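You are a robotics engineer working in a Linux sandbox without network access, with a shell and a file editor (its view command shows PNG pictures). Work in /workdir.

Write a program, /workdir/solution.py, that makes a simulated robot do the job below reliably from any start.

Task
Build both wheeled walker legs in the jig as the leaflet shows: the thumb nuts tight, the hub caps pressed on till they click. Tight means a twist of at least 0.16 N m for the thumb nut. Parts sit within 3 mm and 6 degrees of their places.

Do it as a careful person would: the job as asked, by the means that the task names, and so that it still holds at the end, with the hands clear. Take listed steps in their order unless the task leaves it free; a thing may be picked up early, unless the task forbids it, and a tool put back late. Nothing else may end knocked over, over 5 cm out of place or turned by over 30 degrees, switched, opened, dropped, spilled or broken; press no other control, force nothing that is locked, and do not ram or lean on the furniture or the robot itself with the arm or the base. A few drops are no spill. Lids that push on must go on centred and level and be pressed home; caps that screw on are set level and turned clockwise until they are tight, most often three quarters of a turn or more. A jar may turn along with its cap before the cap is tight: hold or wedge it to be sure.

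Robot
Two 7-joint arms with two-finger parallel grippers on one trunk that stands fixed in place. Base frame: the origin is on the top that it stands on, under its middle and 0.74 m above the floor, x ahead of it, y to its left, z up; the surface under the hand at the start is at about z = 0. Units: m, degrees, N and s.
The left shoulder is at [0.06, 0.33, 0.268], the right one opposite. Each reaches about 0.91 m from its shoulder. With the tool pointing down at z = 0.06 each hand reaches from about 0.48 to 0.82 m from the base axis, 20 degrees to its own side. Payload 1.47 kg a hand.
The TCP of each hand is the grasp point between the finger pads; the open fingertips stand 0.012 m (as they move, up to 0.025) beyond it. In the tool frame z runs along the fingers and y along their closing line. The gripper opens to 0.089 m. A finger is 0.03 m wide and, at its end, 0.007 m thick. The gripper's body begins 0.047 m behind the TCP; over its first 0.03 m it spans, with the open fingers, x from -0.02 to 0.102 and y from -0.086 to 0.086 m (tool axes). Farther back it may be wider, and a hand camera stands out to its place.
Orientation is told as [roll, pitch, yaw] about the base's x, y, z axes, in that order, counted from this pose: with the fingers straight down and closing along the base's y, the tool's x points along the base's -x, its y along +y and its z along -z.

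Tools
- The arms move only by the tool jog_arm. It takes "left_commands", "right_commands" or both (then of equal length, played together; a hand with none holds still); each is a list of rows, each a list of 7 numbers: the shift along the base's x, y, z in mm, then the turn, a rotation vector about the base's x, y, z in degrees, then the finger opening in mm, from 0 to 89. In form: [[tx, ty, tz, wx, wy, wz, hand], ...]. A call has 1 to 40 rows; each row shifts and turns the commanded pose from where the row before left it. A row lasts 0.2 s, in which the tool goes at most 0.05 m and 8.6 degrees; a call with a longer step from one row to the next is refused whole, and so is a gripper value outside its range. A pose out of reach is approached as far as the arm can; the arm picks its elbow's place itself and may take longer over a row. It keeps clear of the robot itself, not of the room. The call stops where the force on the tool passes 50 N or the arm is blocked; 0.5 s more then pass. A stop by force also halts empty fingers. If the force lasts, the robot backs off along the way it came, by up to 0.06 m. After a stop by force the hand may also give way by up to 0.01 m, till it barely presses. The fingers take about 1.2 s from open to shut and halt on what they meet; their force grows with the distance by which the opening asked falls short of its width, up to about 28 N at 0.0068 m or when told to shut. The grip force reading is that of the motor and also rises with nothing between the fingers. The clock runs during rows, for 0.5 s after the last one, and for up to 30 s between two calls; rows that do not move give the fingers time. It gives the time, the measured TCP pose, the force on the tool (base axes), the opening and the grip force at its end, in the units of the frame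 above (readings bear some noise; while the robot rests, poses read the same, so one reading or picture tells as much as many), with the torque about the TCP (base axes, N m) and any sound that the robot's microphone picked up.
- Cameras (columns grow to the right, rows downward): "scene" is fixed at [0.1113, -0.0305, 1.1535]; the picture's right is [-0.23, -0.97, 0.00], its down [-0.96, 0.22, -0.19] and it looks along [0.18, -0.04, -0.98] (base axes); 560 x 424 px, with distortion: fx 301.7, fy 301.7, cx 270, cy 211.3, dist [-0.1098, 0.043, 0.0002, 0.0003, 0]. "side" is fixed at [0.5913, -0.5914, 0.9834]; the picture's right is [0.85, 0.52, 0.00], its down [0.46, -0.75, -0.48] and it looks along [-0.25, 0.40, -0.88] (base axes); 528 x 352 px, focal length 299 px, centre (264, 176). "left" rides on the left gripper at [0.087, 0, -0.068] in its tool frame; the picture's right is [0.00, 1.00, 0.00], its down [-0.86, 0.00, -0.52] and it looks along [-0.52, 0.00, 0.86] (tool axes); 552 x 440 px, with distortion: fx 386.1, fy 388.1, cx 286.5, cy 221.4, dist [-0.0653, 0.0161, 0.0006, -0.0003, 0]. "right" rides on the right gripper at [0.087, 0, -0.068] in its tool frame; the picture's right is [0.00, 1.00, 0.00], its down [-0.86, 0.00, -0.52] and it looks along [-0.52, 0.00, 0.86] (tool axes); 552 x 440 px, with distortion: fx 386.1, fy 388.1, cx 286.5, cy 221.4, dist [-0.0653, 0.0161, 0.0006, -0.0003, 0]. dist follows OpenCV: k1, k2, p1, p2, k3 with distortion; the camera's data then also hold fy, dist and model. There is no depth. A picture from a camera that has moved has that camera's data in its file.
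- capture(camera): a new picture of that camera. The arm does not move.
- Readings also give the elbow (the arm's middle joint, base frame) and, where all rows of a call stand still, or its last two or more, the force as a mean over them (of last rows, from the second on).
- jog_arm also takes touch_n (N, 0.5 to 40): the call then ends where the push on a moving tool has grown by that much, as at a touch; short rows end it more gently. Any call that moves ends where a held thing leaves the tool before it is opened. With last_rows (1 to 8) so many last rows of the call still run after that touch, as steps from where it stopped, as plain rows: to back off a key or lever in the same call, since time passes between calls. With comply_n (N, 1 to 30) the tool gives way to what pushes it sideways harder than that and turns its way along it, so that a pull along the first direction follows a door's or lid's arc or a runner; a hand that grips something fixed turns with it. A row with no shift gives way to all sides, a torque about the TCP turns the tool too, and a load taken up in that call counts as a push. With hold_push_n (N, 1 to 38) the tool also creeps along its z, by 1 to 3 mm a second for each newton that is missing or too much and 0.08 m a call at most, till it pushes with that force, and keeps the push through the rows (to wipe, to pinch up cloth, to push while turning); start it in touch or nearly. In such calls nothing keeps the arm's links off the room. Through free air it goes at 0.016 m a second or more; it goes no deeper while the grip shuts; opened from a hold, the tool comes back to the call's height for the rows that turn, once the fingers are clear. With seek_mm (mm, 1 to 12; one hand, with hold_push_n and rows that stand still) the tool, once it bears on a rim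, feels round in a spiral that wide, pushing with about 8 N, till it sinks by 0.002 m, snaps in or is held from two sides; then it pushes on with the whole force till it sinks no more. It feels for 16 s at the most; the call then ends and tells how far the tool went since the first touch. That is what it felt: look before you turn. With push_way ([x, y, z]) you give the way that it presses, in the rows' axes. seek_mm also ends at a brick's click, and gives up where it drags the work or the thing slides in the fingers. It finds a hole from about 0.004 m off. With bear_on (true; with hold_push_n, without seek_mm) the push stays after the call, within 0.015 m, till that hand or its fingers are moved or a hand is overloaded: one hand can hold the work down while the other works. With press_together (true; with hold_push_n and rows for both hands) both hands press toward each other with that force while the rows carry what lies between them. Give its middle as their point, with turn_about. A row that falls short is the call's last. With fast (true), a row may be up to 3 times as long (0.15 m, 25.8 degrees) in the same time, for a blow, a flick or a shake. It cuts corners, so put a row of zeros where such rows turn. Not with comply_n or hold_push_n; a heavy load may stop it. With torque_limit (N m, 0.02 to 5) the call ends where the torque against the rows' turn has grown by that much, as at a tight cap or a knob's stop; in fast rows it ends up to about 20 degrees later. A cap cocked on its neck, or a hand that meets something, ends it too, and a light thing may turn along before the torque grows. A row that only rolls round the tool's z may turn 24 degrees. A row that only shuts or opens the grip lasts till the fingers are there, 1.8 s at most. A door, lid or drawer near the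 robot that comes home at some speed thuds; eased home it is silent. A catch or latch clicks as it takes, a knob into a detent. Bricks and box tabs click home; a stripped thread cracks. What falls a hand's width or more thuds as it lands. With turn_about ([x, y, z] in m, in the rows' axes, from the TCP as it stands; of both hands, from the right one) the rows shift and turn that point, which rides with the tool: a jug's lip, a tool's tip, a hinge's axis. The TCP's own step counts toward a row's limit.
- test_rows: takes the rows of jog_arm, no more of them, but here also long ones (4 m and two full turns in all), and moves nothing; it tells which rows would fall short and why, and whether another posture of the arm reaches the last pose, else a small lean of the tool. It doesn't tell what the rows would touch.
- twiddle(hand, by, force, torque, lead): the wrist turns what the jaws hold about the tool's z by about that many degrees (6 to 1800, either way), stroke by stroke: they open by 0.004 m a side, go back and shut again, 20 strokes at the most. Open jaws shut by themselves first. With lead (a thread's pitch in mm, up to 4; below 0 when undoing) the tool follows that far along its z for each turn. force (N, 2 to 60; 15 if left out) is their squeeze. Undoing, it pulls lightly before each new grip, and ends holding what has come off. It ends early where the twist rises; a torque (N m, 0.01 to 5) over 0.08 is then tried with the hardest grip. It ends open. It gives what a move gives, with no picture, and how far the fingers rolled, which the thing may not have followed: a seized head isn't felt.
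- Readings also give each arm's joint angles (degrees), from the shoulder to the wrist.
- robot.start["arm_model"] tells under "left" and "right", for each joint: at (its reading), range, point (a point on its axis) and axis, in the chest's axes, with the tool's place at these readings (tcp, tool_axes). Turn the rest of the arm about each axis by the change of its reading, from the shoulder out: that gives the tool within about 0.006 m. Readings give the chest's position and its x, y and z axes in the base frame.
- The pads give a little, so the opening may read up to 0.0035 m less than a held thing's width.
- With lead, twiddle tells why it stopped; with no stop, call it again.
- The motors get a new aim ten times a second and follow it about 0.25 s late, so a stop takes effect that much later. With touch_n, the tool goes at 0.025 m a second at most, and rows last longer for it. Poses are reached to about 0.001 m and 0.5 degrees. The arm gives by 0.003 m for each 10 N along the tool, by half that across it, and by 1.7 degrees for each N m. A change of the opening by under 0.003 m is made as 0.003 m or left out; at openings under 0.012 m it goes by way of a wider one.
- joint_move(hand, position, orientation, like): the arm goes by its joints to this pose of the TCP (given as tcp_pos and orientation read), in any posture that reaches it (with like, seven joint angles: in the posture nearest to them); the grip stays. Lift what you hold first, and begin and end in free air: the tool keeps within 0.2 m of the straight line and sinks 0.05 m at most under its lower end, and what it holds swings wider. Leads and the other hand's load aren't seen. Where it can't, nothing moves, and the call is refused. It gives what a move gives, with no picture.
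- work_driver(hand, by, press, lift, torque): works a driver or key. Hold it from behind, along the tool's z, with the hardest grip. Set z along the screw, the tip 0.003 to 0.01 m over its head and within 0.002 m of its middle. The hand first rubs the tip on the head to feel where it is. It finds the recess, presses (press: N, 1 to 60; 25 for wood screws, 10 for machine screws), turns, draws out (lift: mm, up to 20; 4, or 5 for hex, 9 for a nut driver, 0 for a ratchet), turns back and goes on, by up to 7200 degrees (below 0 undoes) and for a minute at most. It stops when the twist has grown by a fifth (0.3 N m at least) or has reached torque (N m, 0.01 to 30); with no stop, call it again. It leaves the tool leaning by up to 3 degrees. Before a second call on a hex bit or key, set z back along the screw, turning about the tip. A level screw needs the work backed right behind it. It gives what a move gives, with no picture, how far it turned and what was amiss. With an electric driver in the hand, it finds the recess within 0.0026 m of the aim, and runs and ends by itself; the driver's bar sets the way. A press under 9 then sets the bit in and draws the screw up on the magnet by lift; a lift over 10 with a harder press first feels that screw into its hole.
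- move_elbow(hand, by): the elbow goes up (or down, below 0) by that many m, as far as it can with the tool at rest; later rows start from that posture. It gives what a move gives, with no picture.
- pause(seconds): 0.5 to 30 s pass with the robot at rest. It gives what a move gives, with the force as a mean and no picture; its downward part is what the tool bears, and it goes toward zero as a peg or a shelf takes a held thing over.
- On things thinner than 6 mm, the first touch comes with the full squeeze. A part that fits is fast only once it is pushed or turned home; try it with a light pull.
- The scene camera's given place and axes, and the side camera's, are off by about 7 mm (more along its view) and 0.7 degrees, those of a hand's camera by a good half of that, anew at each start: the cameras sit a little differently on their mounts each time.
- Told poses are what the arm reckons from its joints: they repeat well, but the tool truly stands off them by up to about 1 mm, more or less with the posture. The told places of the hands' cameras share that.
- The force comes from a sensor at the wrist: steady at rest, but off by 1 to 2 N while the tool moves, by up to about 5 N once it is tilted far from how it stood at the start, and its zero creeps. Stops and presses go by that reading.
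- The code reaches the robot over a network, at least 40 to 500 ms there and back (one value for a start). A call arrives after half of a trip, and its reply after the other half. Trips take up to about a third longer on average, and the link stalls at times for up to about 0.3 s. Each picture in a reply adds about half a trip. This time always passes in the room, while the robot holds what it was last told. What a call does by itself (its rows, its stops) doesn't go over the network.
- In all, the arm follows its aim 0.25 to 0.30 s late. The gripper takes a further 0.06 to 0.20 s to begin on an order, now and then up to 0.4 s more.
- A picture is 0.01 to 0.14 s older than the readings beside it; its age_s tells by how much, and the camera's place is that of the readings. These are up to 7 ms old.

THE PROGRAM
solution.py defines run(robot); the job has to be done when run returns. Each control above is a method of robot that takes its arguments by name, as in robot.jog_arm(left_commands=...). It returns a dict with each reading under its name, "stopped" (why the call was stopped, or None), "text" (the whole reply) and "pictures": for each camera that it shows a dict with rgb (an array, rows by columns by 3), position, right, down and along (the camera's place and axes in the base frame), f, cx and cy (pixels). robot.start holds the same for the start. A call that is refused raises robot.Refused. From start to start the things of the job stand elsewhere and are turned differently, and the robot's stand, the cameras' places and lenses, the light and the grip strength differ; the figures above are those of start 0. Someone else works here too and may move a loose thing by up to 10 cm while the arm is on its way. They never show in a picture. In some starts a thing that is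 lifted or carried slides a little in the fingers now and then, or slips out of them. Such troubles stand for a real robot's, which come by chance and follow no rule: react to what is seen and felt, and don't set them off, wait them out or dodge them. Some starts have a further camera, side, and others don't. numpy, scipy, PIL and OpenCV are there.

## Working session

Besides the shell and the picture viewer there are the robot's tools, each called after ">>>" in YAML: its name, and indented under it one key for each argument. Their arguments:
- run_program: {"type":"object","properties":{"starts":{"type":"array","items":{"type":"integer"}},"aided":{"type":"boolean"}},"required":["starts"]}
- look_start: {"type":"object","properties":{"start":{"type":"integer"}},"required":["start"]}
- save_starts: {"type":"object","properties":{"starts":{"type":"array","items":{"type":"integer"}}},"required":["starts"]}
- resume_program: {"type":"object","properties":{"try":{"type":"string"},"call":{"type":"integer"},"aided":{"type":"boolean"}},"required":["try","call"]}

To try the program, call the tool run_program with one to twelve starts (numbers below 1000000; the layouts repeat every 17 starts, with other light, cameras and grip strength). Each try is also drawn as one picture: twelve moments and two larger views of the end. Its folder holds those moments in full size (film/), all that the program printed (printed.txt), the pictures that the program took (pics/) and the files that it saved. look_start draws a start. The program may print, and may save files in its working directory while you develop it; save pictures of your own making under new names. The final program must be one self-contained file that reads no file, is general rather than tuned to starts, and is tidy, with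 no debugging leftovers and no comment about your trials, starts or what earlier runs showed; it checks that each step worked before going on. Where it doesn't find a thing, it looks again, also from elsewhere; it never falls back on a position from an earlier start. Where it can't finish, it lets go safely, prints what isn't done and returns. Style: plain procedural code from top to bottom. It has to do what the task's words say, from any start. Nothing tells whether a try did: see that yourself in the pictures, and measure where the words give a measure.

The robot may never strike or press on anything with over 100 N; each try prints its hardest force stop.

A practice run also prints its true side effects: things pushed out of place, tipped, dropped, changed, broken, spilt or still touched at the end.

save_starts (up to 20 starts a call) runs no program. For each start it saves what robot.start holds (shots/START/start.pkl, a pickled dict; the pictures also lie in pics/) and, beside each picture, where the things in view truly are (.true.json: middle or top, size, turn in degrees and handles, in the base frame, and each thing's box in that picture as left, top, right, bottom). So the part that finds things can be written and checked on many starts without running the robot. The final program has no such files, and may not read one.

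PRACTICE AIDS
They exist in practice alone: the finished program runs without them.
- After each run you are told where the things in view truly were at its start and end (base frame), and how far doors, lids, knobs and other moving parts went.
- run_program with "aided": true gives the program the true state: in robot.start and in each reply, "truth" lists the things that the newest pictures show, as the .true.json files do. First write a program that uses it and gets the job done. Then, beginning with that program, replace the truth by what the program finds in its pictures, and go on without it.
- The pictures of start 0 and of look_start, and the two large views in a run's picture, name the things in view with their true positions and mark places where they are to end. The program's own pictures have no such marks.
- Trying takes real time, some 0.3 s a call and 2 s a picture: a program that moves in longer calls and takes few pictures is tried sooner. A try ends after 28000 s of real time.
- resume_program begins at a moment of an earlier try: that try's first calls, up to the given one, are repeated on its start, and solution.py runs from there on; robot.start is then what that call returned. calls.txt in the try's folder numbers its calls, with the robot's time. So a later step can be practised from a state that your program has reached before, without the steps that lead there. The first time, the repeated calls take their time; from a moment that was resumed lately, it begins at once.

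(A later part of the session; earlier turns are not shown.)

```bash
cd /workdir; sed -n 60,452p src/b_arm.py
```

```text
    """Origins and axes of the seven links and the tool, for each row of joint angles."""
    q = np.radians(np.atleast_2d(joints)) * SIGNS[hand]
    p, R = np.tile(SHOULDER[hand], (len(q), 1)), np.tile(np.eye(3), (len(q), 1, 1))
    origins, axes = np.empty((len(q), 8, 3)), np.empty((len(q), 8, 3, 3))
    for i in range(7):
        p = p + R @ LINK_STEP[i]
        c, s = np.cos(q[:, i, None]), np.sin(q[:, i, None])
        x, y, z = R[:, :, 0], R[:, :, 1], R[:, :, 2]
        R = np.stack([c * x - s * z, y, s * x + c * z] if i % 2 else [c * x + s * y, c * y - s * x, z], 2)
        origins[:, i], axes[:, i] = p, R
    origins[:, 7], axes[:, 7] = p + 0.1498 * R[:, :, 2], R * [-1, -1, 1]
    return origins, axes


def jacobian(hand, origins, axes):
    pivots = np.stack([axes[:, i, :, 1 if i % 2 else 2] for i in range(7)], 1) * SIGNS[hand][:, None]
    return np.concatenate([np.cross(pivots, origins[:, 7:] - origins[:, :7]), 0.25 * pivots], 2).transpose(0, 2, 1)


def solve_joints(hand, p, R, seeds, rounds=25):
    """Joint angles for tool poses, each near its seed, and which of them were found."""
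    q = np.array(np.atleast_2d(seeds), float)
    for k in range(rounds + 1):
        origins, axes = link_frames(hand, q)
        twist = Rotation.from_matrix(R @ axes[:, 7].transpose(0, 2, 1)).as_rotvec()
        error = np.hstack([p - origins[:, 7], 0.25 * twist])
        size = np.linalg.norm(error, axis=1)
        if k == rounds or size.max() < 1e-5:
            break
        J = jacobian(hand, origins, axes)
        damping = (1e-6 + 0.05 * size[:, None, None] ** 2) * np.eye(6)
        step = J.transpose(0, 2, 1) @ np.linalg.solve(J @ J.transpose(0, 2, 1) + damping, error[:, :, None])
        q += np.degrees(step[:, :, 0])
        q[:, ::2] = wrap(q[:, ::2])
        q[:, 1::2] = np.clip(q[:, 1::2], LOW[1::2], HIGH[1::2])
    return q, (size < 3e-4) & (q >= LOW).all(1) & (q <= HIGH).all(1)


def part_balls(kind):
    """A part as balls in its own axes."""
    if kind == "leg":
        return np.array(chain((-0.12, 0, 0.014), (0.12, 0, 0.014), 0.018)
                        + chain((AXLE_X, 0, 0.04), (AXLE_X, 0, 0.085), 0.008))
    if kind == "wheel":
        return np.array([(*p, 0.016) for p in circle(0.0465, 0.016, 16)] + [(0, 0, 0.02, 0.02)])
    return np.array([(0, 0, PARTS[kind].height / 2, PARTS[kind].radius)])


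def laden(hand):
    return world.grip is not None and world.grip.hand == hand


def arm_balls(hand, joints, with_load=True):
    """Centres, radii and link numbers of the balls that cover an arm and what it holds."""
    origins, axes = link_frames(hand, joints)
    tool = gripper_balls(world.opening[hand])
    if with_load and laden(hand):
        load = part_balls(world.grip.thing.kind)
        tool = np.vstack([tool, np.c_[load[:, :3] @ world.grip.axes.T + world.grip.at, load[:, 3]]])
    link = np.r_[LINK_BALLS[:, 0], np.full(len(tool), 7)].astype(int)
    local = np.vstack([LINK_BALLS[:, 1:4] * [1, SIGNS[hand][0], 1], tool[:, :3]])
    centres = origins[:, link] + np.einsum("nbij,bj->nbi", axes[:, link], local)
    return centres, np.r_[LINK_BALLS[:, 4], tool[:, 3]], link


# ---------------------------------------------------------------- keeping clear

def ball_gap(centres, radii, others, other_radii):
    """For each set of balls, the least gap to the other balls."""
    a, b = centres.astype(np.float32), others.astype(np.float32)
    square = (a * a).sum(-1)[..., :, None] + (b * b).sum(-1)[..., None, :] - 2 * a @ np.swapaxes(b, -1, -2)
    return ((np.sqrt(np.maximum(square, 0)) - other_radii.astype(np.float32)).min(-1) - radii).min(-1)


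def room_gap(centres, radii):
    """For each set of balls, the least gap to the walls, the leaflet and the mast."""
    from_jig = centres - world.jig.p
    gap = np.minimum(TABLE_SIDE - np.abs(from_jig[..., 1]), TABLE_FAR - from_jig[..., 0])
    x, y, z = np.moveaxis(seen_from(world.leaflet, centres), -1, 0)
    over, beside = np.maximum(0.5 * z - 0.866 * x, z - 0.27), np.abs(y) - world.leaflet.half_width
    leaflet = np.hypot(np.maximum(over, 0), np.maximum(beside, 0)) + np.minimum(np.maximum(over, beside), 0)
    gap = (np.minimum(gap, leaflet) - radii).min(-1)
    return np.minimum(gap, ball_gap(centres, radii, MAST_BALLS[:, :3], MAST_BALLS[:, 3]))


def footprints(things):
    """Rows of x, y, yaw, half length, half width, corner radius and top for what stands on the table."""
    jig = world.jig
    rows = [(*jig.p[:2], jig.yaw, *PLATE[:2], 0, PLATE[2])]
    rows += [(*on_thing(jig, (x, y, 0))[:2], jig.yaw, 0.024, 0.028, 0, 0.026)
             for x in (-0.123, 0.123) for y in (-POCKET_Y, POCKET_Y)]
    for thing in things:
        x, y, z = thing.p
        if thing.kind == "board":
            rows.append((x, y, thing.yaw, 0.085, 0.0275, 0, 0.012))
            rows += [(*on_thing(thing, (k * PEG_PITCH, 0, 0))[:2], 0, 0, 0, 0.004, 0.026) for k in (-1, 0, 1)]
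        elif thing.kind == "leg":
            rows.append((x, y, thing.yaw, 0.135, 0.016, 0, z + 0.028))
            rows.append((*on_thing(thing, (AXLE_X, 0, 0))[:2], 0, 0, 0, 0.004, z + AXLE_TOP))
        else:
            rows.append((x, y, 0, 0, 0, PARTS[thing.kind].radius, z + PARTS[thing.kind].height))
    return np.array(rows)


def table_gap(centres, radii, prints):
    """For each set of balls, the least gap to the footprints."""
    dx, dy = centres[..., 0, None] - prints[:, 0], centres[..., 1, None] - prints[:, 1]
    c, s = np.cos(np.radians(prints[:, 2])), np.sin(np.radians(prints[:, 2]))
    u, v = np.abs(c * dx + s * dy) - prints[:, 3], np.abs(c * dy - s * dx) - prints[:, 4]
    aside = np.hypot(np.maximum(u, 0), np.maximum(v, 0)) + np.minimum(np.maximum(u, v), 0) - prints[:, 5]
    over = centres[..., 2, None] - prints[:, 6]
    gap = np.hypot(np.maximum(aside, 0), np.maximum(over, 0)) + np.minimum(np.maximum(aside, over), 0)
    return (gap.min(-1) - radii).min(-1)


def arm_gap(hand, joints, others=(), aloft=False):
    """For each posture, the least gap to the room, to itself and to the other arm in the given postures.

    With aloft its load counts too, and the whole hand has to stay above all that stands on the table.
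    """
    centres, radii, link = arm_balls(hand, joints, with_load=aloft)
    moving = np.arange(len(link)) > np.flatnonzero(link == 0)[-3]
    gap = room_gap(centres[:, moving], radii[moving])
    for near, far in ((link <= 1, link >= 4), (link == 2, link >= 5), ((link == 3) | (link == 4), link == 7)):
        own = ball_gap(centres[:, near], radii[near], centres[:, far], radii[far])
        gap = np.minimum(gap, 2 * own + 0.012)
    high = (link >= 2) & ((link < 5) | aloft)
    gap = np.minimum(gap, (centres[:, high, 2] - radii[high]).min(1) - 0.108)
    theirs, their_radii, their_link = arm_balls(OTHER[hand], others if len(others) else np.zeros(7))
    fixed = (their_link == 0) | (len(others) > 0)
    for posture in theirs:
        gap = np.minimum(gap, ball_gap(centres, radii, posture[fixed], their_radii[fixed]))
    return gap


# ---------------------------------------------------------------- readings and straight moves

def tool_axes(yaw, tilt=0.0):
    """Tool axes with the fingers down, tilted about their closing line and then turned."""
    return Rotation.from_euler("yz", [tilt, yaw], degrees=True).as_matrix() @ DOWN


def tcp(hand):
    return np.array(world.now[hand + "_tcp_pos"], float)


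def axes_of(hand):
    return Rotation.from_euler("xyz", world.now[hand + "_orientation"], degrees=True).as_matrix() @ DOWN


def joints_of(hand):
    return np.array(world.now[hand + "_joint angles"], float)


def width_of(hand):
    return float(world.now[hand + "_gripper_width"])


def force_on(hand):
    return np.array(world.now[hand + "_wrist_force"], float)


def holds(hand, kind):
    return -0.004 < width_of(hand) - PARTS[kind].width < 0.003


def call(name, **arguments):
    """Makes a call of the robot, keeps its readings and sees that what is held is still there."""
    world.now = getattr(world.robot, name)(**arguments)
    world.heard += str(world.now.get("heard") or "")
    grip = world.grip
    if grip and ("left the tool" in str(world.now["stopped"]) or not holds(grip.hand, grip.thing.kind)):
        raise Dropped
    return world.now


def jog(hand, rows, **options):
    """Plays rows of (shift, turn); tells why it stopped, if it did."""
    commands = [[float(v) for v in (*shift * 1000, *twist, world.opening[hand] * 1000)] for shift, twist in rows]
    return call("jog_arm", **{hand + "_commands": commands}, **options)["stopped"]


def rolls(degrees):
    """Rows that turn the tool clockwise about the vertical."""
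    count = 1 + int(abs(degrees) / 23)
    return [(STILL, -UP * degrees / count) for _ in range(count)]


def twist_to(hand, R):
    return Rotation.from_matrix(R @ axes_of(hand).T).as_rotvec(degrees=True)


def move_by(hand, shift, twist, step, **options):
    count = int(np.clip(np.ceil(max(np.linalg.norm(shift) / step, np.linalg.norm(twist) / 6)), 1, 40))
    return jog(hand, [(shift / count, twist / count)] * count, **options)


def glide(hand, p, R=None, step=0.025, **options):
    """Moves the tool along a straight line."""
    return move_by(hand, p - tcp(hand), STILL if R is None else twist_to(hand, R), step, **options)


def lower(hand, z, step, force):
    """Lowers the tool until it meets something; tells whether it got down to z."""
    return not glide(hand, at_height(tcp(hand), z), step=step, touch_n=force)


def set_fingers(hand, opening):
    world.opening[hand] = float(np.clip(opening, 0, 0.089))
    if abs(width_of(hand) - world.opening[hand]) > 0.0015:
        jog(hand, [(STILL, STILL)])


def rise(hand, z=HOVER):
    if tcp(hand)[2] < z - 0.001:
        glide(hand, at_height(tcp(hand), z))


# ---------------------------------------------------------------- choosing postures and ways

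def slack_of(joints, wrist_room=16):
    """For each posture, how far it is from the joints' limits; the last joint needs more room."""
    return (np.minimum(joints - LOW, HIGH - joints) - np.eye(7)[6] * wrist_room).min(1)


def choose_posture(hand, poses, top=None, rolling=0, backing=0.0):
    """The best of the tool poses (position, axes, penalty), and the joint angles to reach it with.

    With top, the arm is to come straight down on the pose from that height, and the angles are those up there.
    The tool is to have room to roll by so many degrees either way, and to back away from its camera by so much.
    Poses that the present step has already visited count as worse, so that a second try differs from the first.
    """
    places, turns, penalties = (np.array(column) for column in zip(*poses))
    for p, R in world.visited[hand]:
        alike = (np.linalg.norm(places - p, axis=1) < 0.015) & (np.einsum("nij,ij->n", turns, R) > 2.7)
        penalties = penalties + 3 * alike
    now, rng = joints_of(hand), world.rng
    pick = rng.integers(len(poses), size=420)
    seeds = rng.uniform(LOW, HIGH, (len(pick), 7))
    seeds[:300] = now + rng.normal(size=(300, 7)) * [35, 20, 35, 20, 35, 20, 100]
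    seeds[150:300, 4] += 180 * rng.integers(2, size=150)
    best = None
    for spread in (14.0, 6.0, 0.0):
        q, found = solve_joints(hand, places[pick], turns[pick], seeds)
        q, pick = q[found], pick[found]
        if not len(q):
            break
        passed, smooth = [q], np.ones(len(q), bool)
        ascent = UP * np.maximum((top or 0) - places[pick, 2:], 0)
        back = -backing * turns[pick, :, 0]
        for shift in [0.3 * ascent] + [0.68 * ascent + back] * (backing > 0) + [0.65 * ascent, ascent] if top else ():
            q, found = solve_joints(hand, places[pick] + shift, turns[pick], q, 6)
            smooth &= found & (np.abs(q - passed[-1]).max(1) < 35)
            passed.append(q)
        rolled = [passed[0] + np.eye(7)[6] * angle for angle in (-30, 30) if rolling]
        gap = np.min([arm_gap(hand, posture) for posture in passed + rolled], 0)
        slack = np.min([slack_of(posture, 16 + min(rolling, 90)) for posture in passed], 0)
        ease = np.min([np.linalg.svd(jacobian(hand, *link_frames(hand, posture)), compute_uv=False)[:, -1]
                       for posture in passed], 0)
        cost = (penalties[pick] + (np.abs(q - now) * [1, 1, 1, 0.5, 0.7, 0.5, 0.2]).sum(1) / 150
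                + 8 * np.clip(1 - gap / 0.055, 0, None) ** 2 + 3 * np.clip(1 - slack / 20, 0, None) ** 2
                + 4 * np.clip(1 - ease / 0.09, 0, None) ** 2 + 3 * (q[:, 5] < 0) + (q[:, 2] / 80) ** 2)
        fits = smooth & (gap > 0.012) & (slack > 4) & (ease > 0.02) & (arm_gap(hand, q, aloft=True) > 0.006)
        for barred in world.barred[hand]:
            fits &= np.abs(q - barred)[:, :5].max(1) > 30
        order = np.argsort(cost + 50 * ~fits)[:12]
        if fits[order[0]] and (best is None or cost[order[0]] < best.cost):
            k = order[0]
            best = SimpleNamespace(hand=hand, cost=cost[k], joints=q[k], p=places[pick[k]], R=turns[pick[k]],
                                   backing=backing)
        parents = rng.choice(order, 110)
        seeds = q[parents] + rng.normal(size=(110, 7)) * spread
        pick = np.where(rng.random(110) < 0.3, rng.integers(len(poses), size=110), pick[parents])
    return best


def between(a, b):
    return np.linspace(a, b, 2 + int(np.abs(b - a).max() / 3))


def find_way(hand, goal, others):
    """Postures that lead from the present one to the goal, with straight joint moves between them."""
    start = joints_of(hand)
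    ends = arm_gap(hand, [start, goal], others, aloft=True)
    lean = 110 if not laden(hand) else 40 if start[5] * goal[5] > 0 and abs(start[4] - goal[4]) < 150 else 90
    upright = min(np.cos(np.radians(lean)), -link_frames(hand, [start, goal])[1][:, 7, 2, 2].max() - 0.05)

    def free(q, margin):
        from_ends = np.stack([np.abs(q - end).max(1) for end in (start, goal)], 1)
        needed = np.minimum(margin, (ends - 0.003 + from_ends * 0.0004).min(1))
        return (arm_gap(hand, q, others, aloft=True) > needed) & (-link_frames(hand, q)[1][:, 7, 2, 2] > upright)

    if free(between(start, goal), 0.028).all():
        return [start, goal]
    for margin, spread in ((0.028, 25), (0.022, 45), (0.014, 70)):
        nodes = start + world.rng.random((700, 1)) * (goal - start)
        nodes += world.rng.normal(size=(700, 7)) * spread * world.rng.uniform(0.3, 1.2, (700, 1))
        origins, axes = link_frames(hand, nodes[:350])
        yaws = np.degrees(np.arctan2(-axes[:, 7, 1, 0], -axes[:, 7, 0, 0]))
        places = np.maximum(origins[:, 7], [-1, -1, HOVER + 0.02])
        nodes[:350] = solve_joints(hand, places, np.array([tool_axes(yaw) for yaw in yaws]), nodes[:350], 10)[0]
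        nodes = nodes[((nodes > LOW + 5) & (nodes < HIGH - 5)).all(1)]
        nodes = np.vstack([start, goal, nodes[free(nodes, margin + 0.006)][:160]])
        lengths = np.linalg.norm((nodes[:, None] - nodes) * [1, 1, 1, 0.8, 0.6, 0.6, 0.3], axis=2) + 15
        checked = set()
        for _ in range(250):
            before = dijkstra(lengths, indices=0, return_predecessors=True)[1]
            if before[1] < 0:
                break
            way = [1]
            while way[0] != 0:
                way.insert(0, before[way[0]])
            for a, b in zip(way, way[1:]):
                if (a, b) not in checked and not free(between(nodes[a], nodes[b]), margin).all():
                    lengths[a, b] = lengths[b, a] = 0
                    break
                checked.add((a, b))
            else:
                return list(nodes[way])
    return None


def swing(hand, a, b):
    """Takes the arm by its joints from one posture to another, in halves where the robot refuses the whole."""
    origins, axes = link_frames(hand, b)
    angles = Rotation.from_matrix(axes[0, 7] @ DOWN).as_euler("xyz", degrees=True)
    try:
        reply = call("joint_move", hand=hand, position=origins[0, 7].tolist(), orientation=angles.tolist(),
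                     like=b.tolist())
    except world.robot.Refused:
        log("REFUSED", hand, np.round(a), np.round(b))
        return np.abs(b - a).max() > 12 and swing(hand, a, (a + b) / 2) and swing(hand, (a + b) / 2, b)
    log("OFF", hand, np.round(b), joints_of(hand), reply["stopped"], when=reply["stopped"] or np.abs(joints_of(hand) - b).max() > 15)
    return not reply["stopped"] and np.abs(joints_of(hand) - b).max() < 25


def follow(hand, way):
    """Takes the arm along a way, in pieces over which the tool goes nearly straight."""
    for a, b in zip(way, way[1:]):
        path = link_frames(hand, np.linspace(a, b, 21))[0][:, 7]
        bow = np.linalg.norm(path - np.linspace(path[0], path[-1], 21), axis=1).max()
        sag = min(path[0, 2], path[-1, 2]) - path[:, 2].min()
        stops = np.linspace(a, b, 2 + int(max(bow / 0.13, sag / 0.03)))
        if not all(swing(hand, *piece) for piece in zip(stops, stops[1:])):
            return False
    return True


def make_room(hand, busy):
    """Parks an arm where it is clear of the other arm's postures."""
    rng, now = world.rng, joints_of(hand)
    rise(hand)
    places = rng.uniform([0.15, 0.12, 0.22], [0.62, 0.62, 0.45], (500, 3)) * [1, SIDE[hand], 1]
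    turns = np.array([tool_axes(yaw) for yaw in rng.uniform(-180, 180, 500)])
    q, found = solve_joints(hand, places, turns, now + rng.normal(size=(500, 7)) * [40, 20, 40, 20, 30, 20, 20])
    q = q[found & ((q > LOW + 12) & (q < HIGH - 12)).all(1)]
    q = q[arm_gap(hand, q, aloft=True) > 0.03]
    centres, radii, link = arm_balls(hand, q)
    theirs, their_radii, _ = arm_balls(OTHER[hand], busy)
    moving = link > 0
    away = np.min([ball_gap(centres[:, moving], radii[moving], posture, their_radii) for posture in theirs], 0)
    cost = (np.abs(q - now)[:, :6].sum(1) / 200 + 8 * np.clip(1 - away / 0.16, 0, None) ** 2
            + 3 * np.clip(1 - arm_gap(hand, q) / 0.06, 0, None))
    for goal in q[np.argsort(cost)[:4]]:
        way = find_way(hand, goal, [joints_of(OTHER[hand])])
        if way and follow(hand, way):
            return True
    return False


def travel(plan, rolling=0):
    """Brings the arm into a planned posture, with the other arm out of its way and of a roll by so many degrees."""
    hand, other = plan.hand, OTHER[plan.hand]
    world.visited[hand].append((plan.p, plan.R))
    rise(hand)
    for _ in range(3):
        way = find_way(hand, plan.joints, ())
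        if way is None:
            break
        below = solve_joints(hand, plan.p, plan.R, plan.joints)[0]
        rolled = [below + np.eye(7)[6] * angle for angle in range(-rolling, rolling, 30)]
        busy = np.vstack([between(a, b)[::4] for a, b in zip(way, way[1:])] + rolled + [plan.joints, below])
        centres, radii, _ = arm_balls(hand, busy)
        theirs, their_radii, link = arm_balls(other, joints_of(other))
        if ball_gap(centres, radii, theirs[0, link > 0], their_radii[link > 0]).min() < 0.07:
            make_room(other, busy)
        way = find_way(hand, plan.joints, [joints_of(other)])
        if way and arm_gap(hand, busy[-2:], [joints_of(other)]).min() > 0.008 and follow(hand, way):
            return True
    world.barred[hand].append(plan.joints)
    return False
```

```bash
cd /workdir; awk '/^\[22[0-9] |^\[23[0-9] /' runs/021_start109/log.txt | cut -c1-220 | head -30
```

```text
[222 t434 r809] make_out cap [570.04, 270.1, 0.0] [215, 218, 222] [1.0, 1.0, 1.0, 1.0] [567.1, 274.2, 22.8] lean 90 proof 2.0 | [568.4, 276.4, 22.8] lean 91 proof 1.9 | [568.6, 277.2, 24.9] lean 36 proof 0.5 || true [0.5
[222 t434 r811] pick up 24 ('left', np.float64(9.8), 0.059, [565.98, 272.27, 39.01], array([-0.14,  0.  , -0.99]))
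[231 t456 r847] make_out cap [567.11, 274.24, 22.85] [225, 228, 231] [1.0, 1.0, 0.95, 0.94] [567.0, 274.0, 22.7] lean 90 proof 1.9 | [568.3, 276.2, 22.7] lean 91 proof 1.4 | [569.5, 277.0, 24.6] lean 39 proof 0.5 || true
[231 t456 r849] pick up 24 ('left', np.float64(12.8), 0.059, [565.87, 272.06, 38.84], array([-0.14,  0.  , -0.99]))
```

```bash
cd /workdir; cat dev/offline.py; sed -n 1,102p src/z_dev.py; ls runs/021_start109 | head -20; sed -n 1,58p src/b_arm.py
```

```text
import pickle, sys, json, time, numpy as np, cv2
np.set_printoptions(precision=3,suppress=True,linewidth=200)
def load(*extra):
    g={'log':lambda *a,**k:None,'mm':lambda v:np.round(np.asarray(v,float)*1000,2).tolist(),'true_of':lambda t:None}
    src=''.join(open('/workdir/src/'+f).read() for f in ('a_head.py','b_arm.py','c_vision.py')+extra)
    exec(compile(src,'sol','exec'),g); return g
def start(s): return pickle.load(open(f'/workdir/shots/{s}/start.pkl','rb'))
def truth(s): return json.load(open(f'/workdir/shots/{s}/pics/000_scene.true.json'))['things']
def init(g,now,jig=(0.39,-0.06)):
    w=g['world']; w.now=now; w.rng=np.random.default_rng(0); w.heard=''
    w.opening={h:0.089 for h in g['HANDS']}; w.grip=None; w.lost_at={}; w.barred={'left':[],'right':[]}; w.visited={'left':[],'right':[]}; w.stacks={0.072:[],-0.072:[]}; w.mount={h:np.zeros(6) for h in g['HANDS']}
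    w.jig=g['new_thing']('jig',[*jig,0]); w.leaflet=g['new_thing']('leaflet',[jig[0]+0.17,jig[1],0]); w.leaflet.half_width=0.30; w.things=[]
    return w

JIGS={0:(.389,-.16),1:(.389,-.06),2:(.389,-.11),3:(.339,-.01),4:(.339,-.11),5:(.339,-.01),6:(.339,-.11),7:(.389,-.06),8:(.389,-.06),9:(.339,-.01),10:(.239,.09),11:(.339,-.01),12:(.389,-.16),13:(.339,-.06),14:(.389,-.06),15:(.389,-.16),16:(.389,-.06)}
NAME={'walker leg':'leg','spacer':'spacer','ball bearing':'bearing','walker wheel':'wheel','thumb nut':'nut','hub cap':'cap','left parts board':'board','right parts board':'board'}
def alltruth(s):
    import glob
    T={}
    for f in glob.glob(f'/workdir/shots/{s}/pics/*.true.json'):
        for t in json.load(open(f))['things']: T[(t['name'],tuple(t['centre']))]=t
    return list(T.values())
def setup(g,s):
    w=init(g,start(s),JIGS[s%17]); T=alltruth(s)
    L=[t for t in T if 'leaflet' in t['name']][0]
    w.leaflet=g['new_thing']('leaflet',[L['centre'][0]-0.0965,L['centre'][1],0],L['yaw']+90); w.leaflet.half_width=0.22
    w.things=[g['new_thing'](NAME[t['name']],[*t['centre'][:2],t['foot_top_z'][0]],t['yaw']+(90 if 'leg' in t['name'] else 0)) for t in T if t['name'] in NAME]
    if s%17==0 and sum(t.kind=='bearing' for t in w.things)<4:
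        b=[t for t in w.things if t.kind=='board' and t.p[1]>0][0]; w.things.append(g['new_thing']('bearing',max((g['on_thing'](b,(k*0.058,0,0.02)) for k in (-1,1)),key=lambda p:p[1])))
    if sum(t.kind=='board' for t in w.things)<2:
        b=[t for t in w.things if t.kind=='board'][0]; P=[t.p for t in w.things if t.kind in('bearing','spacer') and g['apart'](t.p,b.p)>0.1]
        d=P[0]-P[1]; w.things.append(g['new_thing']('board',np.mean(P,0)*[1,1,0],np.degrees(np.arctan2(d[1],d[0]))))
    return w

def getview(g,path,mount=None):
    from types import SimpleNamespace
    d=pickle.load(open(path,'rb')); d['raw']=d['rgb']
    d['rgb']=cv2.GaussianBlur(np.asarray(d['rgb'],np.float32),(0,0),0.6)
    d['clear']=np.unpackbits(d['clear'])[:d['rgb'].shape[0]*d['rgb'].shape[1]].reshape(d['rgb'].shape[:2]).astype(np.float32)
    v=SimpleNamespace(**d)
    return g['mounted'](v,mount[v.camera]) if mount else v
def getstate(g,path):
    from types import SimpleNamespace
    def un(x):
        if isinstance(x,tuple) and x and isinstance(x[0],str) and x[0]=='ns': return (g['Thing'] if x[1]=='Thing' else SimpleNamespace)(**{k:un(v) for k,v in x[2].items()})
        if isinstance(x,list): return [un(v) for v in x]
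        if isinstance(x,dict): return {k:un(v) for k,v in x.items()}
        return x
    n,st=pickle.load(open(path,'rb')); vars(g['world']).update({k:un(v) for k,v in st.items()}); return g['world']
def draw(g,v,shapes,scale=1,crop=None,gamma=0.8,mask=True,dots=True):
    im=np.ascontiguousarray(v.raw[:,:,::-1]).copy(); im=(255*(im/255.)**gamma).astype(np.uint8)
    if mask: im[v.clear<0.5,0]=np.minimum(im[v.clear<0.5,0].astype(int)+60,255)
    x0,y0=0,0
    if crop is not None:
        c,r=crop; x0,y0=int(c[0]-r),int(c[1]-r); im=cv2.copyMakeBorder(im,300,300,300,300,0)[y0+300:y0+300+2*r,x0+300:x0+300+2*r]
    im=cv2.resize(im,None,fx=scale,fy=scale,interpolation=cv2.INTER_CUBIC)
    for corners in shapes:
        wts,_=g['outline'](v,corners); uv=(g['project'](v,wts@corners)-[x0,y0]+0.5)*scale-0.5
        for p in uv:
            if np.abs(p).max()<5000: cv2.circle(im,(int(round(p[0]*8)),int(round(p[1]*8))),8,(0,255,0),-1,cv2.LINE_AA,3)
    cv2.putText(im,str(v.n),(3,14),0,0.5,(0,255,255),1)
    return im
def sheet(ims,cols,out='/workdir/pics/m0.png'):
    H=max(i.shape[0] for i in ims);W=max(i.shape[1] for i in ims)
    ims=[cv2.copyMakeBorder(i,0,H-i.shape[0],0,W-i.shape[1],0) for i in ims]
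    while len(ims)%cols: ims.append(ims[0]*0)
    cv2.imwrite(out,np.vstack([np.hstack(ims[k:k+cols]) for k in range(0,len(ims),cols)]))
# ================================================================ development hooks
import pickle, time, os
np.set_printoptions(precision=4, suppress=True, linewidth=200)
NAME = {'walker leg': 'leg', 'spacer': 'spacer', 'ball bearing': 'bearing', 'walker wheel': 'wheel', 'thumb nut': 'nut',
        'hub cap': 'cap', 'left parts board': 'board', 'right parts board': 'board'}
DEV = SimpleNamespace(n=0, calls=0, truth=[], t0=time.time())


def log(*a, when=True):
    if not when:
        return
    with open('log.txt', 'a') as f:
        print(f"[{DEV.calls} t{world.now.get('clock', 0):.0f} r{time.time() - DEV.t0:.0f}]", *a, file=f)


def mm(v):
    return np.round(np.asarray(v, float) * 1000, 2).tolist()


_call = call
def call(name, **arguments):
    DEV.calls += 1
    try:
        return _call(name, **arguments)
    finally:
        r = world.now
        extra = {k: v for k, v in r.items() if not k.startswith(('left_', 'right_', 'chest', 'head', 'stop')) and 'joints allow' not in k and k not in ('text', 'clock', 'pictures', 'truth')}
        if any(word in r['text'].lower() for word in ('click', 'crack', 'thud', 'sound', 'heard')):
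            log('    SOUND', [line for line in r['text'].splitlines() if any(word in line.lower() for word in ('click', 'crack', 'thud', 'sound', 'heard'))])
        if (r['stopped'] and 'changed by as much' not in r['stopped']) or extra:
            log('   ', name, 'stopped:', (r['stopped'] or '')[:90], extra)


def look(hand, close=False):
    call("pause", seconds=0.5)
    DEV.calls += 1
    r = world.robot.capture(camera=hand)
    DEV.truth = r.get('truth', [])
    v = make_view(r["pictures"][hand], hand, close)
    v.n = DEV.calls
    d = dict(vars(v)); d['rgb'] = r["pictures"][hand]['rgb']; d['clear'] = np.packbits(v.clear > 0); d['truth'] = DEV.truth
    d['now'] = {k: x for k, x in world.now.items() if k not in ('pictures', 'arm_model')}
    if SAVE_VIEWS:
        pickle.dump(d, open(f'view_{DEV.calls:04d}.pkl', 'wb'))
    return v


def true_of(thing):
    c = [t for t in DEV.truth if NAME.get(t['name']) == thing.kind]
    if not c:
        return None
    t = min(c, key=lambda t: apart(t['centre'], thing.p) + 0.2 * abs(t['foot_top_z'][0] - thing.p[2]))
    return f"true {t['centre'][:2]} z{t['foot_top_z']} tilt {t['tilt']} yaw {t['yaw']}"


def told(fits):
    shown, out = [], []
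    for f in sorted(fits, key=lambda f: -f.proof):
        if f.proof > 0 and len(shown) < 3 and not any(f.axes[:, 2] @ u > 0.9 for u in shown):
            shown.append(f.axes[:, 2])
            out.append(f"{np.round(f.middle * 1000, 1).tolist()} lean {np.degrees(np.arccos(np.clip(f.axes[2, 2], -1, 1))):.0f} proof {f.proof:.1f}")
            best = shown and len(shown) == 1 and f or best
    return ' | '.join(out) + (f" || {true_of(new_thing(best.kind, best.middle))}" if out else '')


def plain(x):
    if isinstance(x, SimpleNamespace):
        return ('ns', type(x).__name__, {k: plain(v) for k, v in vars(x).items()})
    if isinstance(x, list):
        return [plain(v) for v in x]
    if isinstance(x, dict):
        return {k: plain(v) for k, v in x.items()}
    return x


def unplain(x):
    if isinstance(x, tuple) and x and isinstance(x[0], str) and x[0] == 'ns':
        return (Thing if x[1] == 'Thing' else SimpleNamespace)(**{k: unplain(v) for k, v in x[2].items()})
    if isinstance(x, list):
        return [unplain(v) for v in x]
    if isinstance(x, dict):
        return {k: unplain(v) for k, v in x.items()}
    return x


def checkpoint(tag):
    log('CHECKPOINT', tag)
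    state = {k: plain(v) for k, v in vars(world).items() if k not in ('robot', 'now', 'heard', 'grip')}
    pickle.dump((DEV.calls, state), open(f'state_{tag}.pkl', 'wb'))


def restore(robot, path):
    DEV.calls, state = pickle.load(open(path, 'rb'))
    vars(world).update({k: unplain(v) for k, v in state.items()})
    world.robot, world.now, world.heard, world.grip = robot, robot.start, '', None
    world.lost_at = getattr(world, 'lost_at', {})
    start_afresh()
    for pocket, stack in world.stacks.items():
        stack[:] = [min((t for t in world.things if t.kind == s.kind and t.built), key=lambda t: np.linalg.norm(t.p - s.p)) for s in stack]


SAVE_VIEWS = True
calls.txt
film
film.png
log.txt
pics
printed.txt
solution.py
state_0.pkl
view_0004.pkl
view_0008.pkl
view_0012.pkl
view_0016.pkl
view_0020.pkl
view_0025.pkl
view_0030.pkl
view_0036.pkl
view_0040.pkl
view_0044.pkl
view_0048.pkl
view_0052.pkl
# ---------------------------------------------------------------- the arms' shape

SHOULDER = {hand: np.array([0.06, 0.33 * SIDE[hand], 0.268]) for hand in HANDS}
SIGNS = {"left": np.array([-1.0, 1, -1, 1, -1, 1, -1]), "right": np.ones(7)}
LINK_STEP = np.array([[0, 0, 0], [0, 0, 0], [0, 0, 0.293], [0.0525, 0, 0],
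                      [-0.0775, 0, 0.3425], [0, 0, 0], [-0.076, 0, 0.097]])
LOW = np.array([-175.0, -116, -175, -3, -175, -95, -175])
HIGH = np.array([175.0, 118, 175, 181, 175, 178, 175])

# Link, two ends and radius, for the right arm; the left one is its mirror image.
CAPSULES = [
    (0, (0, 0, -0.24), (0, 0, -0.06), 0.064), (0, (0, -0.012, 0), (0, 0, 0), 0.060),
    (1, (0, 0.078, 0), (0, 0.072, 0.13), 0.054), (1, (0, 0, 0.13), (0, 0, 0.23), 0.056),
    (2, (0, 0, -0.06), (0.0525, 0.025, 0), 0.054),
    (3, (0, 0.025, 0), (0, -0.074, 0), 0.052), (3, (0, -0.074, 0), (-0.0775, -0.068, 0.085), 0.050),
    (3, (-0.0775, 0, 0.085), (-0.0775, 0, 0.18), 0.050),
    (4, (0, -0.02, -0.14), (0, -0.062, -0.07), 0.034), (4, (0, -0.062, -0.07), (0, -0.06, 0), 0.034),
    (5, (0, -0.05, 0), (0, 0.018, 0), 0.046), (5, (0, 0.01, 0), (-0.076, 0, -0.015), 0.046),
    (5, (-0.076, 0, -0.015), (-0.076, 0, 0.11), 0.044),
]
# The mast of the overhead camera, between the arms.
MAST = [((0, 0, 0.02), (0, 0, 0.05), 0.050), ((0.01, 0, 0.097), (-0.085, 0, 0.097), 0.034),
        ((0.03, -0.014, 0.098), (0.064, -0.014, 0.098), 0.011), ((0.03, 0.014, 0.098), (0.064, 0.014, 0.098), 0.011),
        ((0, 0, 0.10), (-0.17, 0, 0.76), 0.028), ((-0.12, -0.04, 0.81), (-0.12, 0.04, 0.81), 0.065)]


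def chain(a, b, radius):
    """Balls (x, y, z, radius) that fill a capsule."""
    a, b = np.array(a, float), np.array(b, float)
    count = 2 + int(np.linalg.norm(b - a) / (0.8 * radius))
    return [(*(a + (b - a) * t), radius) for t in np.linspace(0, 1, count)]


LINK_BALLS = np.array([(link, *ball) for link, *capsule in CAPSULES for ball in chain(*capsule)])
MAST_BALLS = np.array([ball for capsule in MAST for ball in chain(*capsule)])
WRIST_BALLS = np.array([(0, 0, -0.15, 0.046), (0, 0, -0.247, 0.115)])


def tip_depth(opening):
    """How far the fingertips stand beyond the TCP."""
    return float(np.interp(opening, [0, 0.008, 0.018, 0.036, 0.046, 0.060, 0.075, 0.089],
                           [0.0242, 0.0249, 0.0253, 0.0245, 0.0233, 0.0210, 0.0173, 0.0121]))


def gripper_balls(opening):
    """The fingers, the gripper's body and its camera as balls in the tool frame."""
    tip, half = tip_depth(opening), opening / 2
    balls = [(0.093, 0, -0.085, 0.026), (0.095, 0, -0.105, 0.024), (0.055, 0, -0.11, 0.020),
             (-0.045, 0, -0.11, 0.034)]
    for s in (-1, 1):
        balls += [(x, s * (half + 0.0035), tip - back, 0.0045)
                  for x in (-0.011, 0, 0.011) for back in (0.0045, 0.013)]
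        balls += [(x, s * (half + 0.006), tip - back, 0.009) for x in (-0.007, 0.007) for back in (0.026, 0.040)]
        balls += [(0, s * (half + 0.016), tip - 0.056, 0.018), (0, s * (0.040 + 0.3 * opening), -0.062, 0.021),
                  (0, s * 0.02, -0.071, 0.024), (0, s * 0.045, -0.09, 0.025), (0, s * 0.02, -0.11, 0.040)]
    return np.array(balls)
```

```bash
cd /workdir; cat src/d_find.py | sed -n 1,351p | cut -c1-150 | sed -n 95,351p; sed -n 20,101p src/a_head.py
```

```text
def spot_jig(views):
    """The jig, from the picture that shows it best."""
    area = [0.1, -0.4], [0.7, 0.4]
    seen = [(jig.score + 0.1 * (view.camera in HANDS), k, jig)
            for k, view in enumerate(views) for jig in spot([view], "jig", least=0.8, area=area)[:1]]
    if not seen:
        return None
    _, k, jig = max(seen)
    if views[k].camera in HANDS:
        jig = refine(views[k:k + 1], jig, reaches=(12, 8, 4, 2.5), rise_spread=0.006)
    return new_thing("jig", at_height(jig.p, 0), jig.yaw)


# ---------------------------------------------------------------- knowing where things lie

def loose(kind):
    return [thing for thing in world.things if thing.kind == kind and not thing.built]


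def missing(kind):
    return PARTS[kind].count - sum(thing.kind == kind for thing in world.things)


def over_jig(points, margin=0.0):
    return (np.abs(seen_from(world.jig, points)[..., :2]) < PLATE[:2] + margin).all(-1)


def on_table(points, margin=0.0):
    """Whether points lie over the table, and not over the leaflet or the robot's feet."""
    x, y, _ = np.moveaxis(points - world.jig.p, -1, 0)
    inside = (x > TABLE_NEAR + margin) & (x < TABLE_FAR - margin) & (np.abs(y) < TABLE_SIDE - margin)
    u, v, _ = np.moveaxis(seen_from(world.leaflet, points), -1, 0)
    inside &= (u < -margin) | (np.abs(v) > 0.21 + margin)
    for foot, radius in ((SHOULDER["left"], 0.06), (SHOULDER["right"], 0.06), (np.zeros(3), 0.04)):
        inside &= np.linalg.norm((points - foot)[..., :2], axis=-1) > radius + margin
    return inside


def behind_leaflet(view, points):
    """Whether the leaflet stands between the camera and points."""
    way = view.p + np.linspace(0.3, 1, 15).reshape(-1, *[1] * np.ndim(points)) * (points - view.p)
    x, y, z = np.moveaxis(seen_from(world.leaflet, way), -1, 0)
    return ((np.abs(y) < 0.215) & (z < 0.27) & (0.5 * z < 0.866 * x + 0.005)).any(0)


def rim_of(thing, margin=0.0):
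    """Points round a thing, at its top."""
    part, half = PARTS[thing.kind], {"leg": 0.12, "board": 0.06}.get(thing.kind, 0)
    ring = circle(part.radius + margin, part.height, 12)
    return on_thing(thing, ring + np.sign(ring) * [half, 0, 0])


def shows(view, thing):
    rim = rim_of(thing, 0.006)
    return in_plain_view(view, rim).all() and not behind_leaflet(view, rim).any()


def leg_agrees(view, leg, stations_needed):
    """Whether a leg's tube is plain next to the axle and has its holes beyond, which only holds one way round."""
    stations = [[(x + along, 0, 0.0266) for along in (-0.007, 0, 0.007)] for x in (-0.065, -0.040, *HOLES_X)]
    points = on_thing(leg, stations)
    before, at, after = np.log(pixels(view.rgb, project(view, points)) + 4).mean(2).T
    seen, dark = in_plain_view(view, points).all(1), np.minimum(before, after) - at
    rough = np.sum((np.abs(before - after) + np.maximum(dark, 0))[:2][seen[:2]])
    return seen[:stations_needed].all() and rough < 0.4 and (dark[2:][seen[2:]] > 0.3).all()


def still_there(view, fitted):
    return fitted.match > 0.45 and (fitted.kind != "leg" or leg_agrees(view, fitted, 0))


def sightings(view, kind, foot, area=None):
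    """The things of a kind that a hand's picture shows beyond doubt."""
    things = []
    for guess in spot([view], kind, foot, 0.6 if kind == "leg" else 0.72, area):
        if not on_table(guess.p) or behind_leaflet(view, guess.p):
            continue
        if kind == "leg":
            turned = new_thing(kind, on_thing(guess, (2 * HOLES_X[2], 0, 0)), guess.yaw + 180)
            fits = [refine([view], way) for way in (guess, turned)]
            fits = [leg for leg in fits if leg.match > 0.8 and leg_agrees(view, leg, 5)]
        else:
            fits = [refine([view], guess)]
        things += [thing for thing in fits if thing.match > (0.7 if kind == "spacer" else 0.6) and thing.seen > 0.55
                   and all(apart(thing.p, other.p) > 0.01 for other in things)][:1]
    return things


def support(p):
    """The height of the table, or of the jig or a board, at a place."""
    on_board = any((np.abs(seen_from(board, p)[:2]) < (0.085, 0.0275)).all() for board in loose("board"))
    return PLATE[2] if on_board or over_jig(p) else 0.0


def strays(view, kind):
    """Small things of a kind that lie anywhere and are not known yet."""
    known = [thing.p + UP * PARTS[thing.kind].height / 2 for thing in world.things
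             if thing.kind not in ("board", "leg") and (thing.built or thing.kind != "wheel")]
    found = []
    for foot in (PLATE[2], 0.0):
        for thing in sightings(view, kind, foot):
            middle = thing.p + UP * PARTS[kind].height / 2
            ray = (middle - view.p) / np.linalg.norm(middle - view.p)
            if support(thing.p) == foot and all(np.linalg.norm(np.cross(p - middle, ray)) > 0.012 for p in known):
                known.append(middle)
                found.append(thing)
    return sorted(found, key=lambda thing: -thing.match)


def forget(thing):
    world.things.remove(thing)
    world.lost_at[thing.kind] = thing.p


def notice(view, but=None):
    """Brings the list of things up to date with a hand's picture, but for the kind that the hand holds."""
    for kind in ("board", "leg", "wheel", "cap", "nut", "bearing", "spacer"):
        if kind == but or (not loose(kind) and missing(kind) == 0):
            continue
        if kind in ("bearing", "spacer"):
            pegs = [on_thing(board, (k * PEG_PITCH, 0, PEG_SEAT)) for board in loose("board") for k in (-1, 0, 1)]
            fresh = [thing for peg in pegs
                     for thing in sightings(view, kind, PEG_SEAT, (peg[:2] - 0.008, peg[:2] + 0.008))[:1]]
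        else:
            fresh = [thing for thing in sightings(view, kind, 0.0) if not over_jig(thing.p)]
        alike = loose("bearing") if kind == "spacer" else []
        fresh, unseen = [thing for thing in fresh if all(apart(thing.p, other.p) > 0.01 for other in alike)], []
        for thing in loose(kind):
            world.things.remove(thing)
            if any(apart(thing.p, other.p) < 1.8 * PARTS[kind].radius for other in fresh + alike):
                continue
            if not shows(view, thing):
                unseen.append(thing)
            elif still_there(view, again := refine([view], thing)):
                fresh.append(again)
            else:
                world.lost_at[kind] = thing.p
        unseen.sort(key=lambda thing: -min((apart(thing.p, other.p) for other in fresh), default=0))
        world.things += (sorted(fresh, key=lambda thing: -thing.match) + unseen)[:missing(kind)]
        if kind in world.lost_at and kind not in ("board", "leg", "wheel") and missing(kind) > 0:
            world.things += strays(view, kind)[:missing(kind)]


# ---------------------------------------------------------------- looking round

def cheapest(plans):
    return min(filter(None, plans), key=lambda plan: plan.cost, default=None)


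def best_plan(hands, poses, **options):
    return cheapest(choose_posture(hand, poses, **options) for hand in hands)


def find_jig(views):
    """The jig from the first views or, failing that, from new ones with the hands raised and turned."""
    for degrees in (50, 50, -150, -50, 0):
        jig = spot_jig(views)
        if jig:
            return jig
        for hand in HANDS:
            jog(hand, [(UP * 0.025, STILL)] + rolls(degrees), touch_n=8)
        views = [look(camera) for camera in (*HANDS, "scene")]
    raise Stuck("the jig cannot be found")


def tour(hand):
    """Views of the jig from all round: high ones from well to the side of it, and low ones."""
    views = []
    set_fingers(hand, 0.089)
    for z, yaw, aside in ((HOVER, 0, 0.11), (HOVER, 90, -0.11), (HOVER, 180, 0.11), (HOVER, 270, -0.11),
                          (0.09, 300, 0), (0.09, 180, 0), (0.09, 60, 0)):
        poses = [(on_thing(world.jig, (x, y, z)) + tool_axes(yaw + more)[:, 1] * aside * share, tool_axes(yaw + more),
                  20 * abs(x + 0.04) + abs(more) / 15 + 6 * (1 - share))
                 for x in (-0.04, -0.01, 0.02) for y in (-0.02, 0.02) for more in range(-30, 31, 15)
                 for share in (1, 0.6)]
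        plan = choose_posture(hand, poses, top=HOVER)
        if plan and travel(plan) and not glide(hand, plan.p, plan.R, step=0.012):
            views.append(look(hand))
    rise(hand)
    if len(views) < 3:
        raise Stuck(f"the {hand} hand cannot look at the jig")
    return views


def calibrate(views):
    """Finds how each camera sits on its hand and where the jig stands, which each arm reckons a little differently."""
    def scene(x):
        own, shapes = dict(zip(HANDS, x[:16].reshape(2, 8))), []
        for view in views:
            moved, place = mounted(view, own[view.camera][:6]), at_height(own[view.camera][6:], 0)
            shapes += [(moved, corners @ spin(x[16]).T + place, tint) for corners, tint in LOOKS["jig"]]
        return shapes

    start = 2 * [*np.zeros(6), *world.jig.p[:2]] + [world.jig.yaw]
    x, seen, found = fit(scene, start, 2 * ([0.006] * 3 + [0.012] * 3 + [0.006] * 2) + [1.0], (20, 14, 9, 5, 3, 2, 2))
    log("calibrated", mm(x[6:8]), mm(x[14:16]), round(x[16], 2), round(seen @ found / seen.sum(), 2), len(views))
    if seen @ found < 0.6 * seen.sum():
        raise Stuck("the cameras' views do not fit the jig")
    world.mount = {"left": x[:6], "right": x[8:14]}
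    world.jig = new_thing("jig", at_height((x[6:8] + x[14:16]) / 2, 0), x[16])


def find_leaflet():
    """Looks at the leaflet behind the jig, which until then counts as wide enough to cover any place of it."""
    middle = on_thing(world.leaflet, (0.1, 0, 0.13))
    for _ in range(3):
        poses = []
        for p in on_thing(world.jig, world.rng.uniform([-0.15, -0.15, 0.26], [0.0, 0.15, 0.42], (60, 3))):
            x, y, z = middle - p
            R = tool_axes(np.degrees(np.arctan2(y, x)), 24 - np.degrees(np.arctan2(np.hypot(x, y), -z)))
            poses.append((p, R, 10 * abs(y) + 30 * max(0.4 - np.hypot(x, z), 0)))
        plan = best_plan(HANDS, poses)
        if plan and travel(plan):
            view = look(plan.hand)
            guesses = [new_thing("leaflet", on_thing(world.jig, (x, y, 0)))
                       for x in (0.175, 0.195) for y in np.arange(-0.1, 0.11, 0.02)]
            leaflet = max((refine([view], guess, reaches=(14, 8, 4, 2.5)) for guess in guesses),
                          key=lambda fitted: fitted.match * fitted.seen)
            log("leaflet", mm(leaflet.p), round(leaflet.yaw, 1), round(leaflet.match, 2), round(leaflet.seen, 2))
            if leaflet.match * leaflet.seen > 0.66:
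                world.leaflet, leaflet.half_width = leaflet, 0.222
                return


def survey(kinds, views, near=None):
    """Yields new views of the parts of the table that the views show least, while a thing of these kinds is missing."""
    grid = np.dstack([*np.mgrid[-0.42:0.4:0.03, -0.6:0.61:0.03], np.zeros((28, 41))]).reshape(-1, 3) + world.jig.p
    grid = grid[on_table(grid, 0.01)]
    if near is None:
        x, y, _ = (grid - world.jig.p).T
        likely = np.exp(-(x / 0.3) ** 4 - (y / 0.55) ** 4) * ~over_jig(grid) + 0.01
    else:
        likely = np.exp(-np.sum((grid - near)[:, :2] ** 2, 1) / 0.15 ** 2) + 0.02
    stands = [(at_height(p, z), tool_axes(yaw)) for p in grid[::7] for z in (0.22, 0.29) for yaw in range(0, 360, 30)]
    aims = np.array([p - R[:, 0] * 0.3 * (p[2] - 0.15) for p, R in stands])
    covers = np.exp(-(np.sum((aims[:, None] - grid)[..., :2] ** 2, 2) / 0.15 ** 2) ** 2)
    for _ in range(22):
        sought = [kind for kind in kinds if missing(kind) > 0]
        if not sought:
            return
        ring = circle(0.09 if {"leg", "board", "wheel"} & set(sought) else 0.03, 0.02, 8) + grid[:, None]
        times = sum((in_plain_view(view, ring) & ~behind_leaflet(view, ring)).all(1) for view in views)
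        gain = covers @ (likely * 0.1 ** times)
        gain /= gain.max()
        plan = None
        for least in (0.75, 0.45, 0.2):
            good = np.flatnonzero(gain > least)
            plan = plan or best_plan(HANDS, [(*stands[k], 8 * (1 - gain[k])) for k in good])
        if plan is None:
            return
        likely = likely * (1 - 0.5 * np.exp(-np.sum((grid - plan.p)[:, :2] ** 2, 1) / 0.12 ** 2))
        set_fingers(plan.hand, 0.089)
        if travel(plan):
            views.append(look(plan.hand))
            yield views[-1]



# The jig and a leg, each about its middle, with x pointing away from the axle.
PLATE = np.array([0.1504, 0.1095, 0.012])
POCKET_Y = 0.072
AXLE_X, AXLE_TOP = -0.115, 0.090
HOLES_X = np.arange(5) * 0.025 - 0.015
PEG_PITCH, PEG_SEAT = 0.058, 0.020

# The table's edges, from the middle of the jig, which is screwed to it; walls stand at all but the near one.
TABLE_NEAR, TABLE_FAR, TABLE_SIDE = -0.44, 0.40, 0.632

# How many there are, radius, height, width at the grip, and how far over its foot the fingertips take it.
PARTS = {
    "leg": SimpleNamespace(count=2, radius=0.016, height=0.028, width=0.0254, hold=0.005),
    "spacer": SimpleNamespace(count=2, radius=0.008, height=0.012, width=0.016, hold=0.003),
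    "bearing": SimpleNamespace(count=4, radius=0.011, height=0.007, width=0.022, hold=0.0012),
    "wheel": SimpleNamespace(count=2, radius=0.0625, height=0.036, width=0.046, hold=0.023),
    "nut": SimpleNamespace(count=2, radius=0.013, height=0.0126, width=0.026, hold=0.0035),
    "cap": SimpleNamespace(count=2, radius=0.023, height=0.026, width=0.046, hold=0.008),
    "board": SimpleNamespace(count=2, radius=0.0275, height=0.012),
}

# The leaflet's steps, each with the height at which the part's foot ends.
STEPS = [("leg", 0.012), ("spacer", 0.040), ("bearing", 0.052), ("wheel", 0.053),
         ("bearing", 0.083), ("nut", 0.091), ("cap", 0.083)]

# What is known of the robot and the room; filled in by run().
world = SimpleNamespace()


class Thing(SimpleNamespace):
    """A record that equals only itself."""
    __eq__, __ne__, __hash__ = object.__eq__, object.__ne__, object.__hash__


class Stuck(Exception):
    """The job cannot go on."""


class Dropped(Exception):
    """The held part has left the fingers."""


def spin(degrees):
    """The matrix of a turn about the vertical."""
    c, s = np.cos(np.radians(degrees)), np.sin(np.radians(degrees))
    return np.array([[c, -s, 0], [s, c, 0], [0, 0, 1]])


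def turn(vector):
    """The matrix of a rotation vector in radians."""
    return Rotation.from_rotvec(vector).as_matrix()


def wrap(degrees):
    return (degrees + 180.0) % 360.0 - 180.0


def apart(a, b):
    """The distance between two points as seen from above."""
    return float(np.hypot(a[0] - b[0], a[1] - b[1]))


def at_height(p, z):
    return np.array([p[0], p[1], z])


def new_thing(kind, p, yaw=0.0):
    """A thing on the table: p is the middle of its foot."""
    return Thing(kind=kind, p=np.array(p, float), yaw=float(yaw), built=False)


def on_thing(thing, points):
    """Points given in a thing's own axes, in the base frame."""
    return np.asarray(points, float) @ spin(thing.yaw).T + thing.p


def seen_from(thing, points):
    """Points given in the base frame, in a thing's own axes."""
    return (np.asarray(points, float) - thing.p) @ spin(thing.yaw)
```

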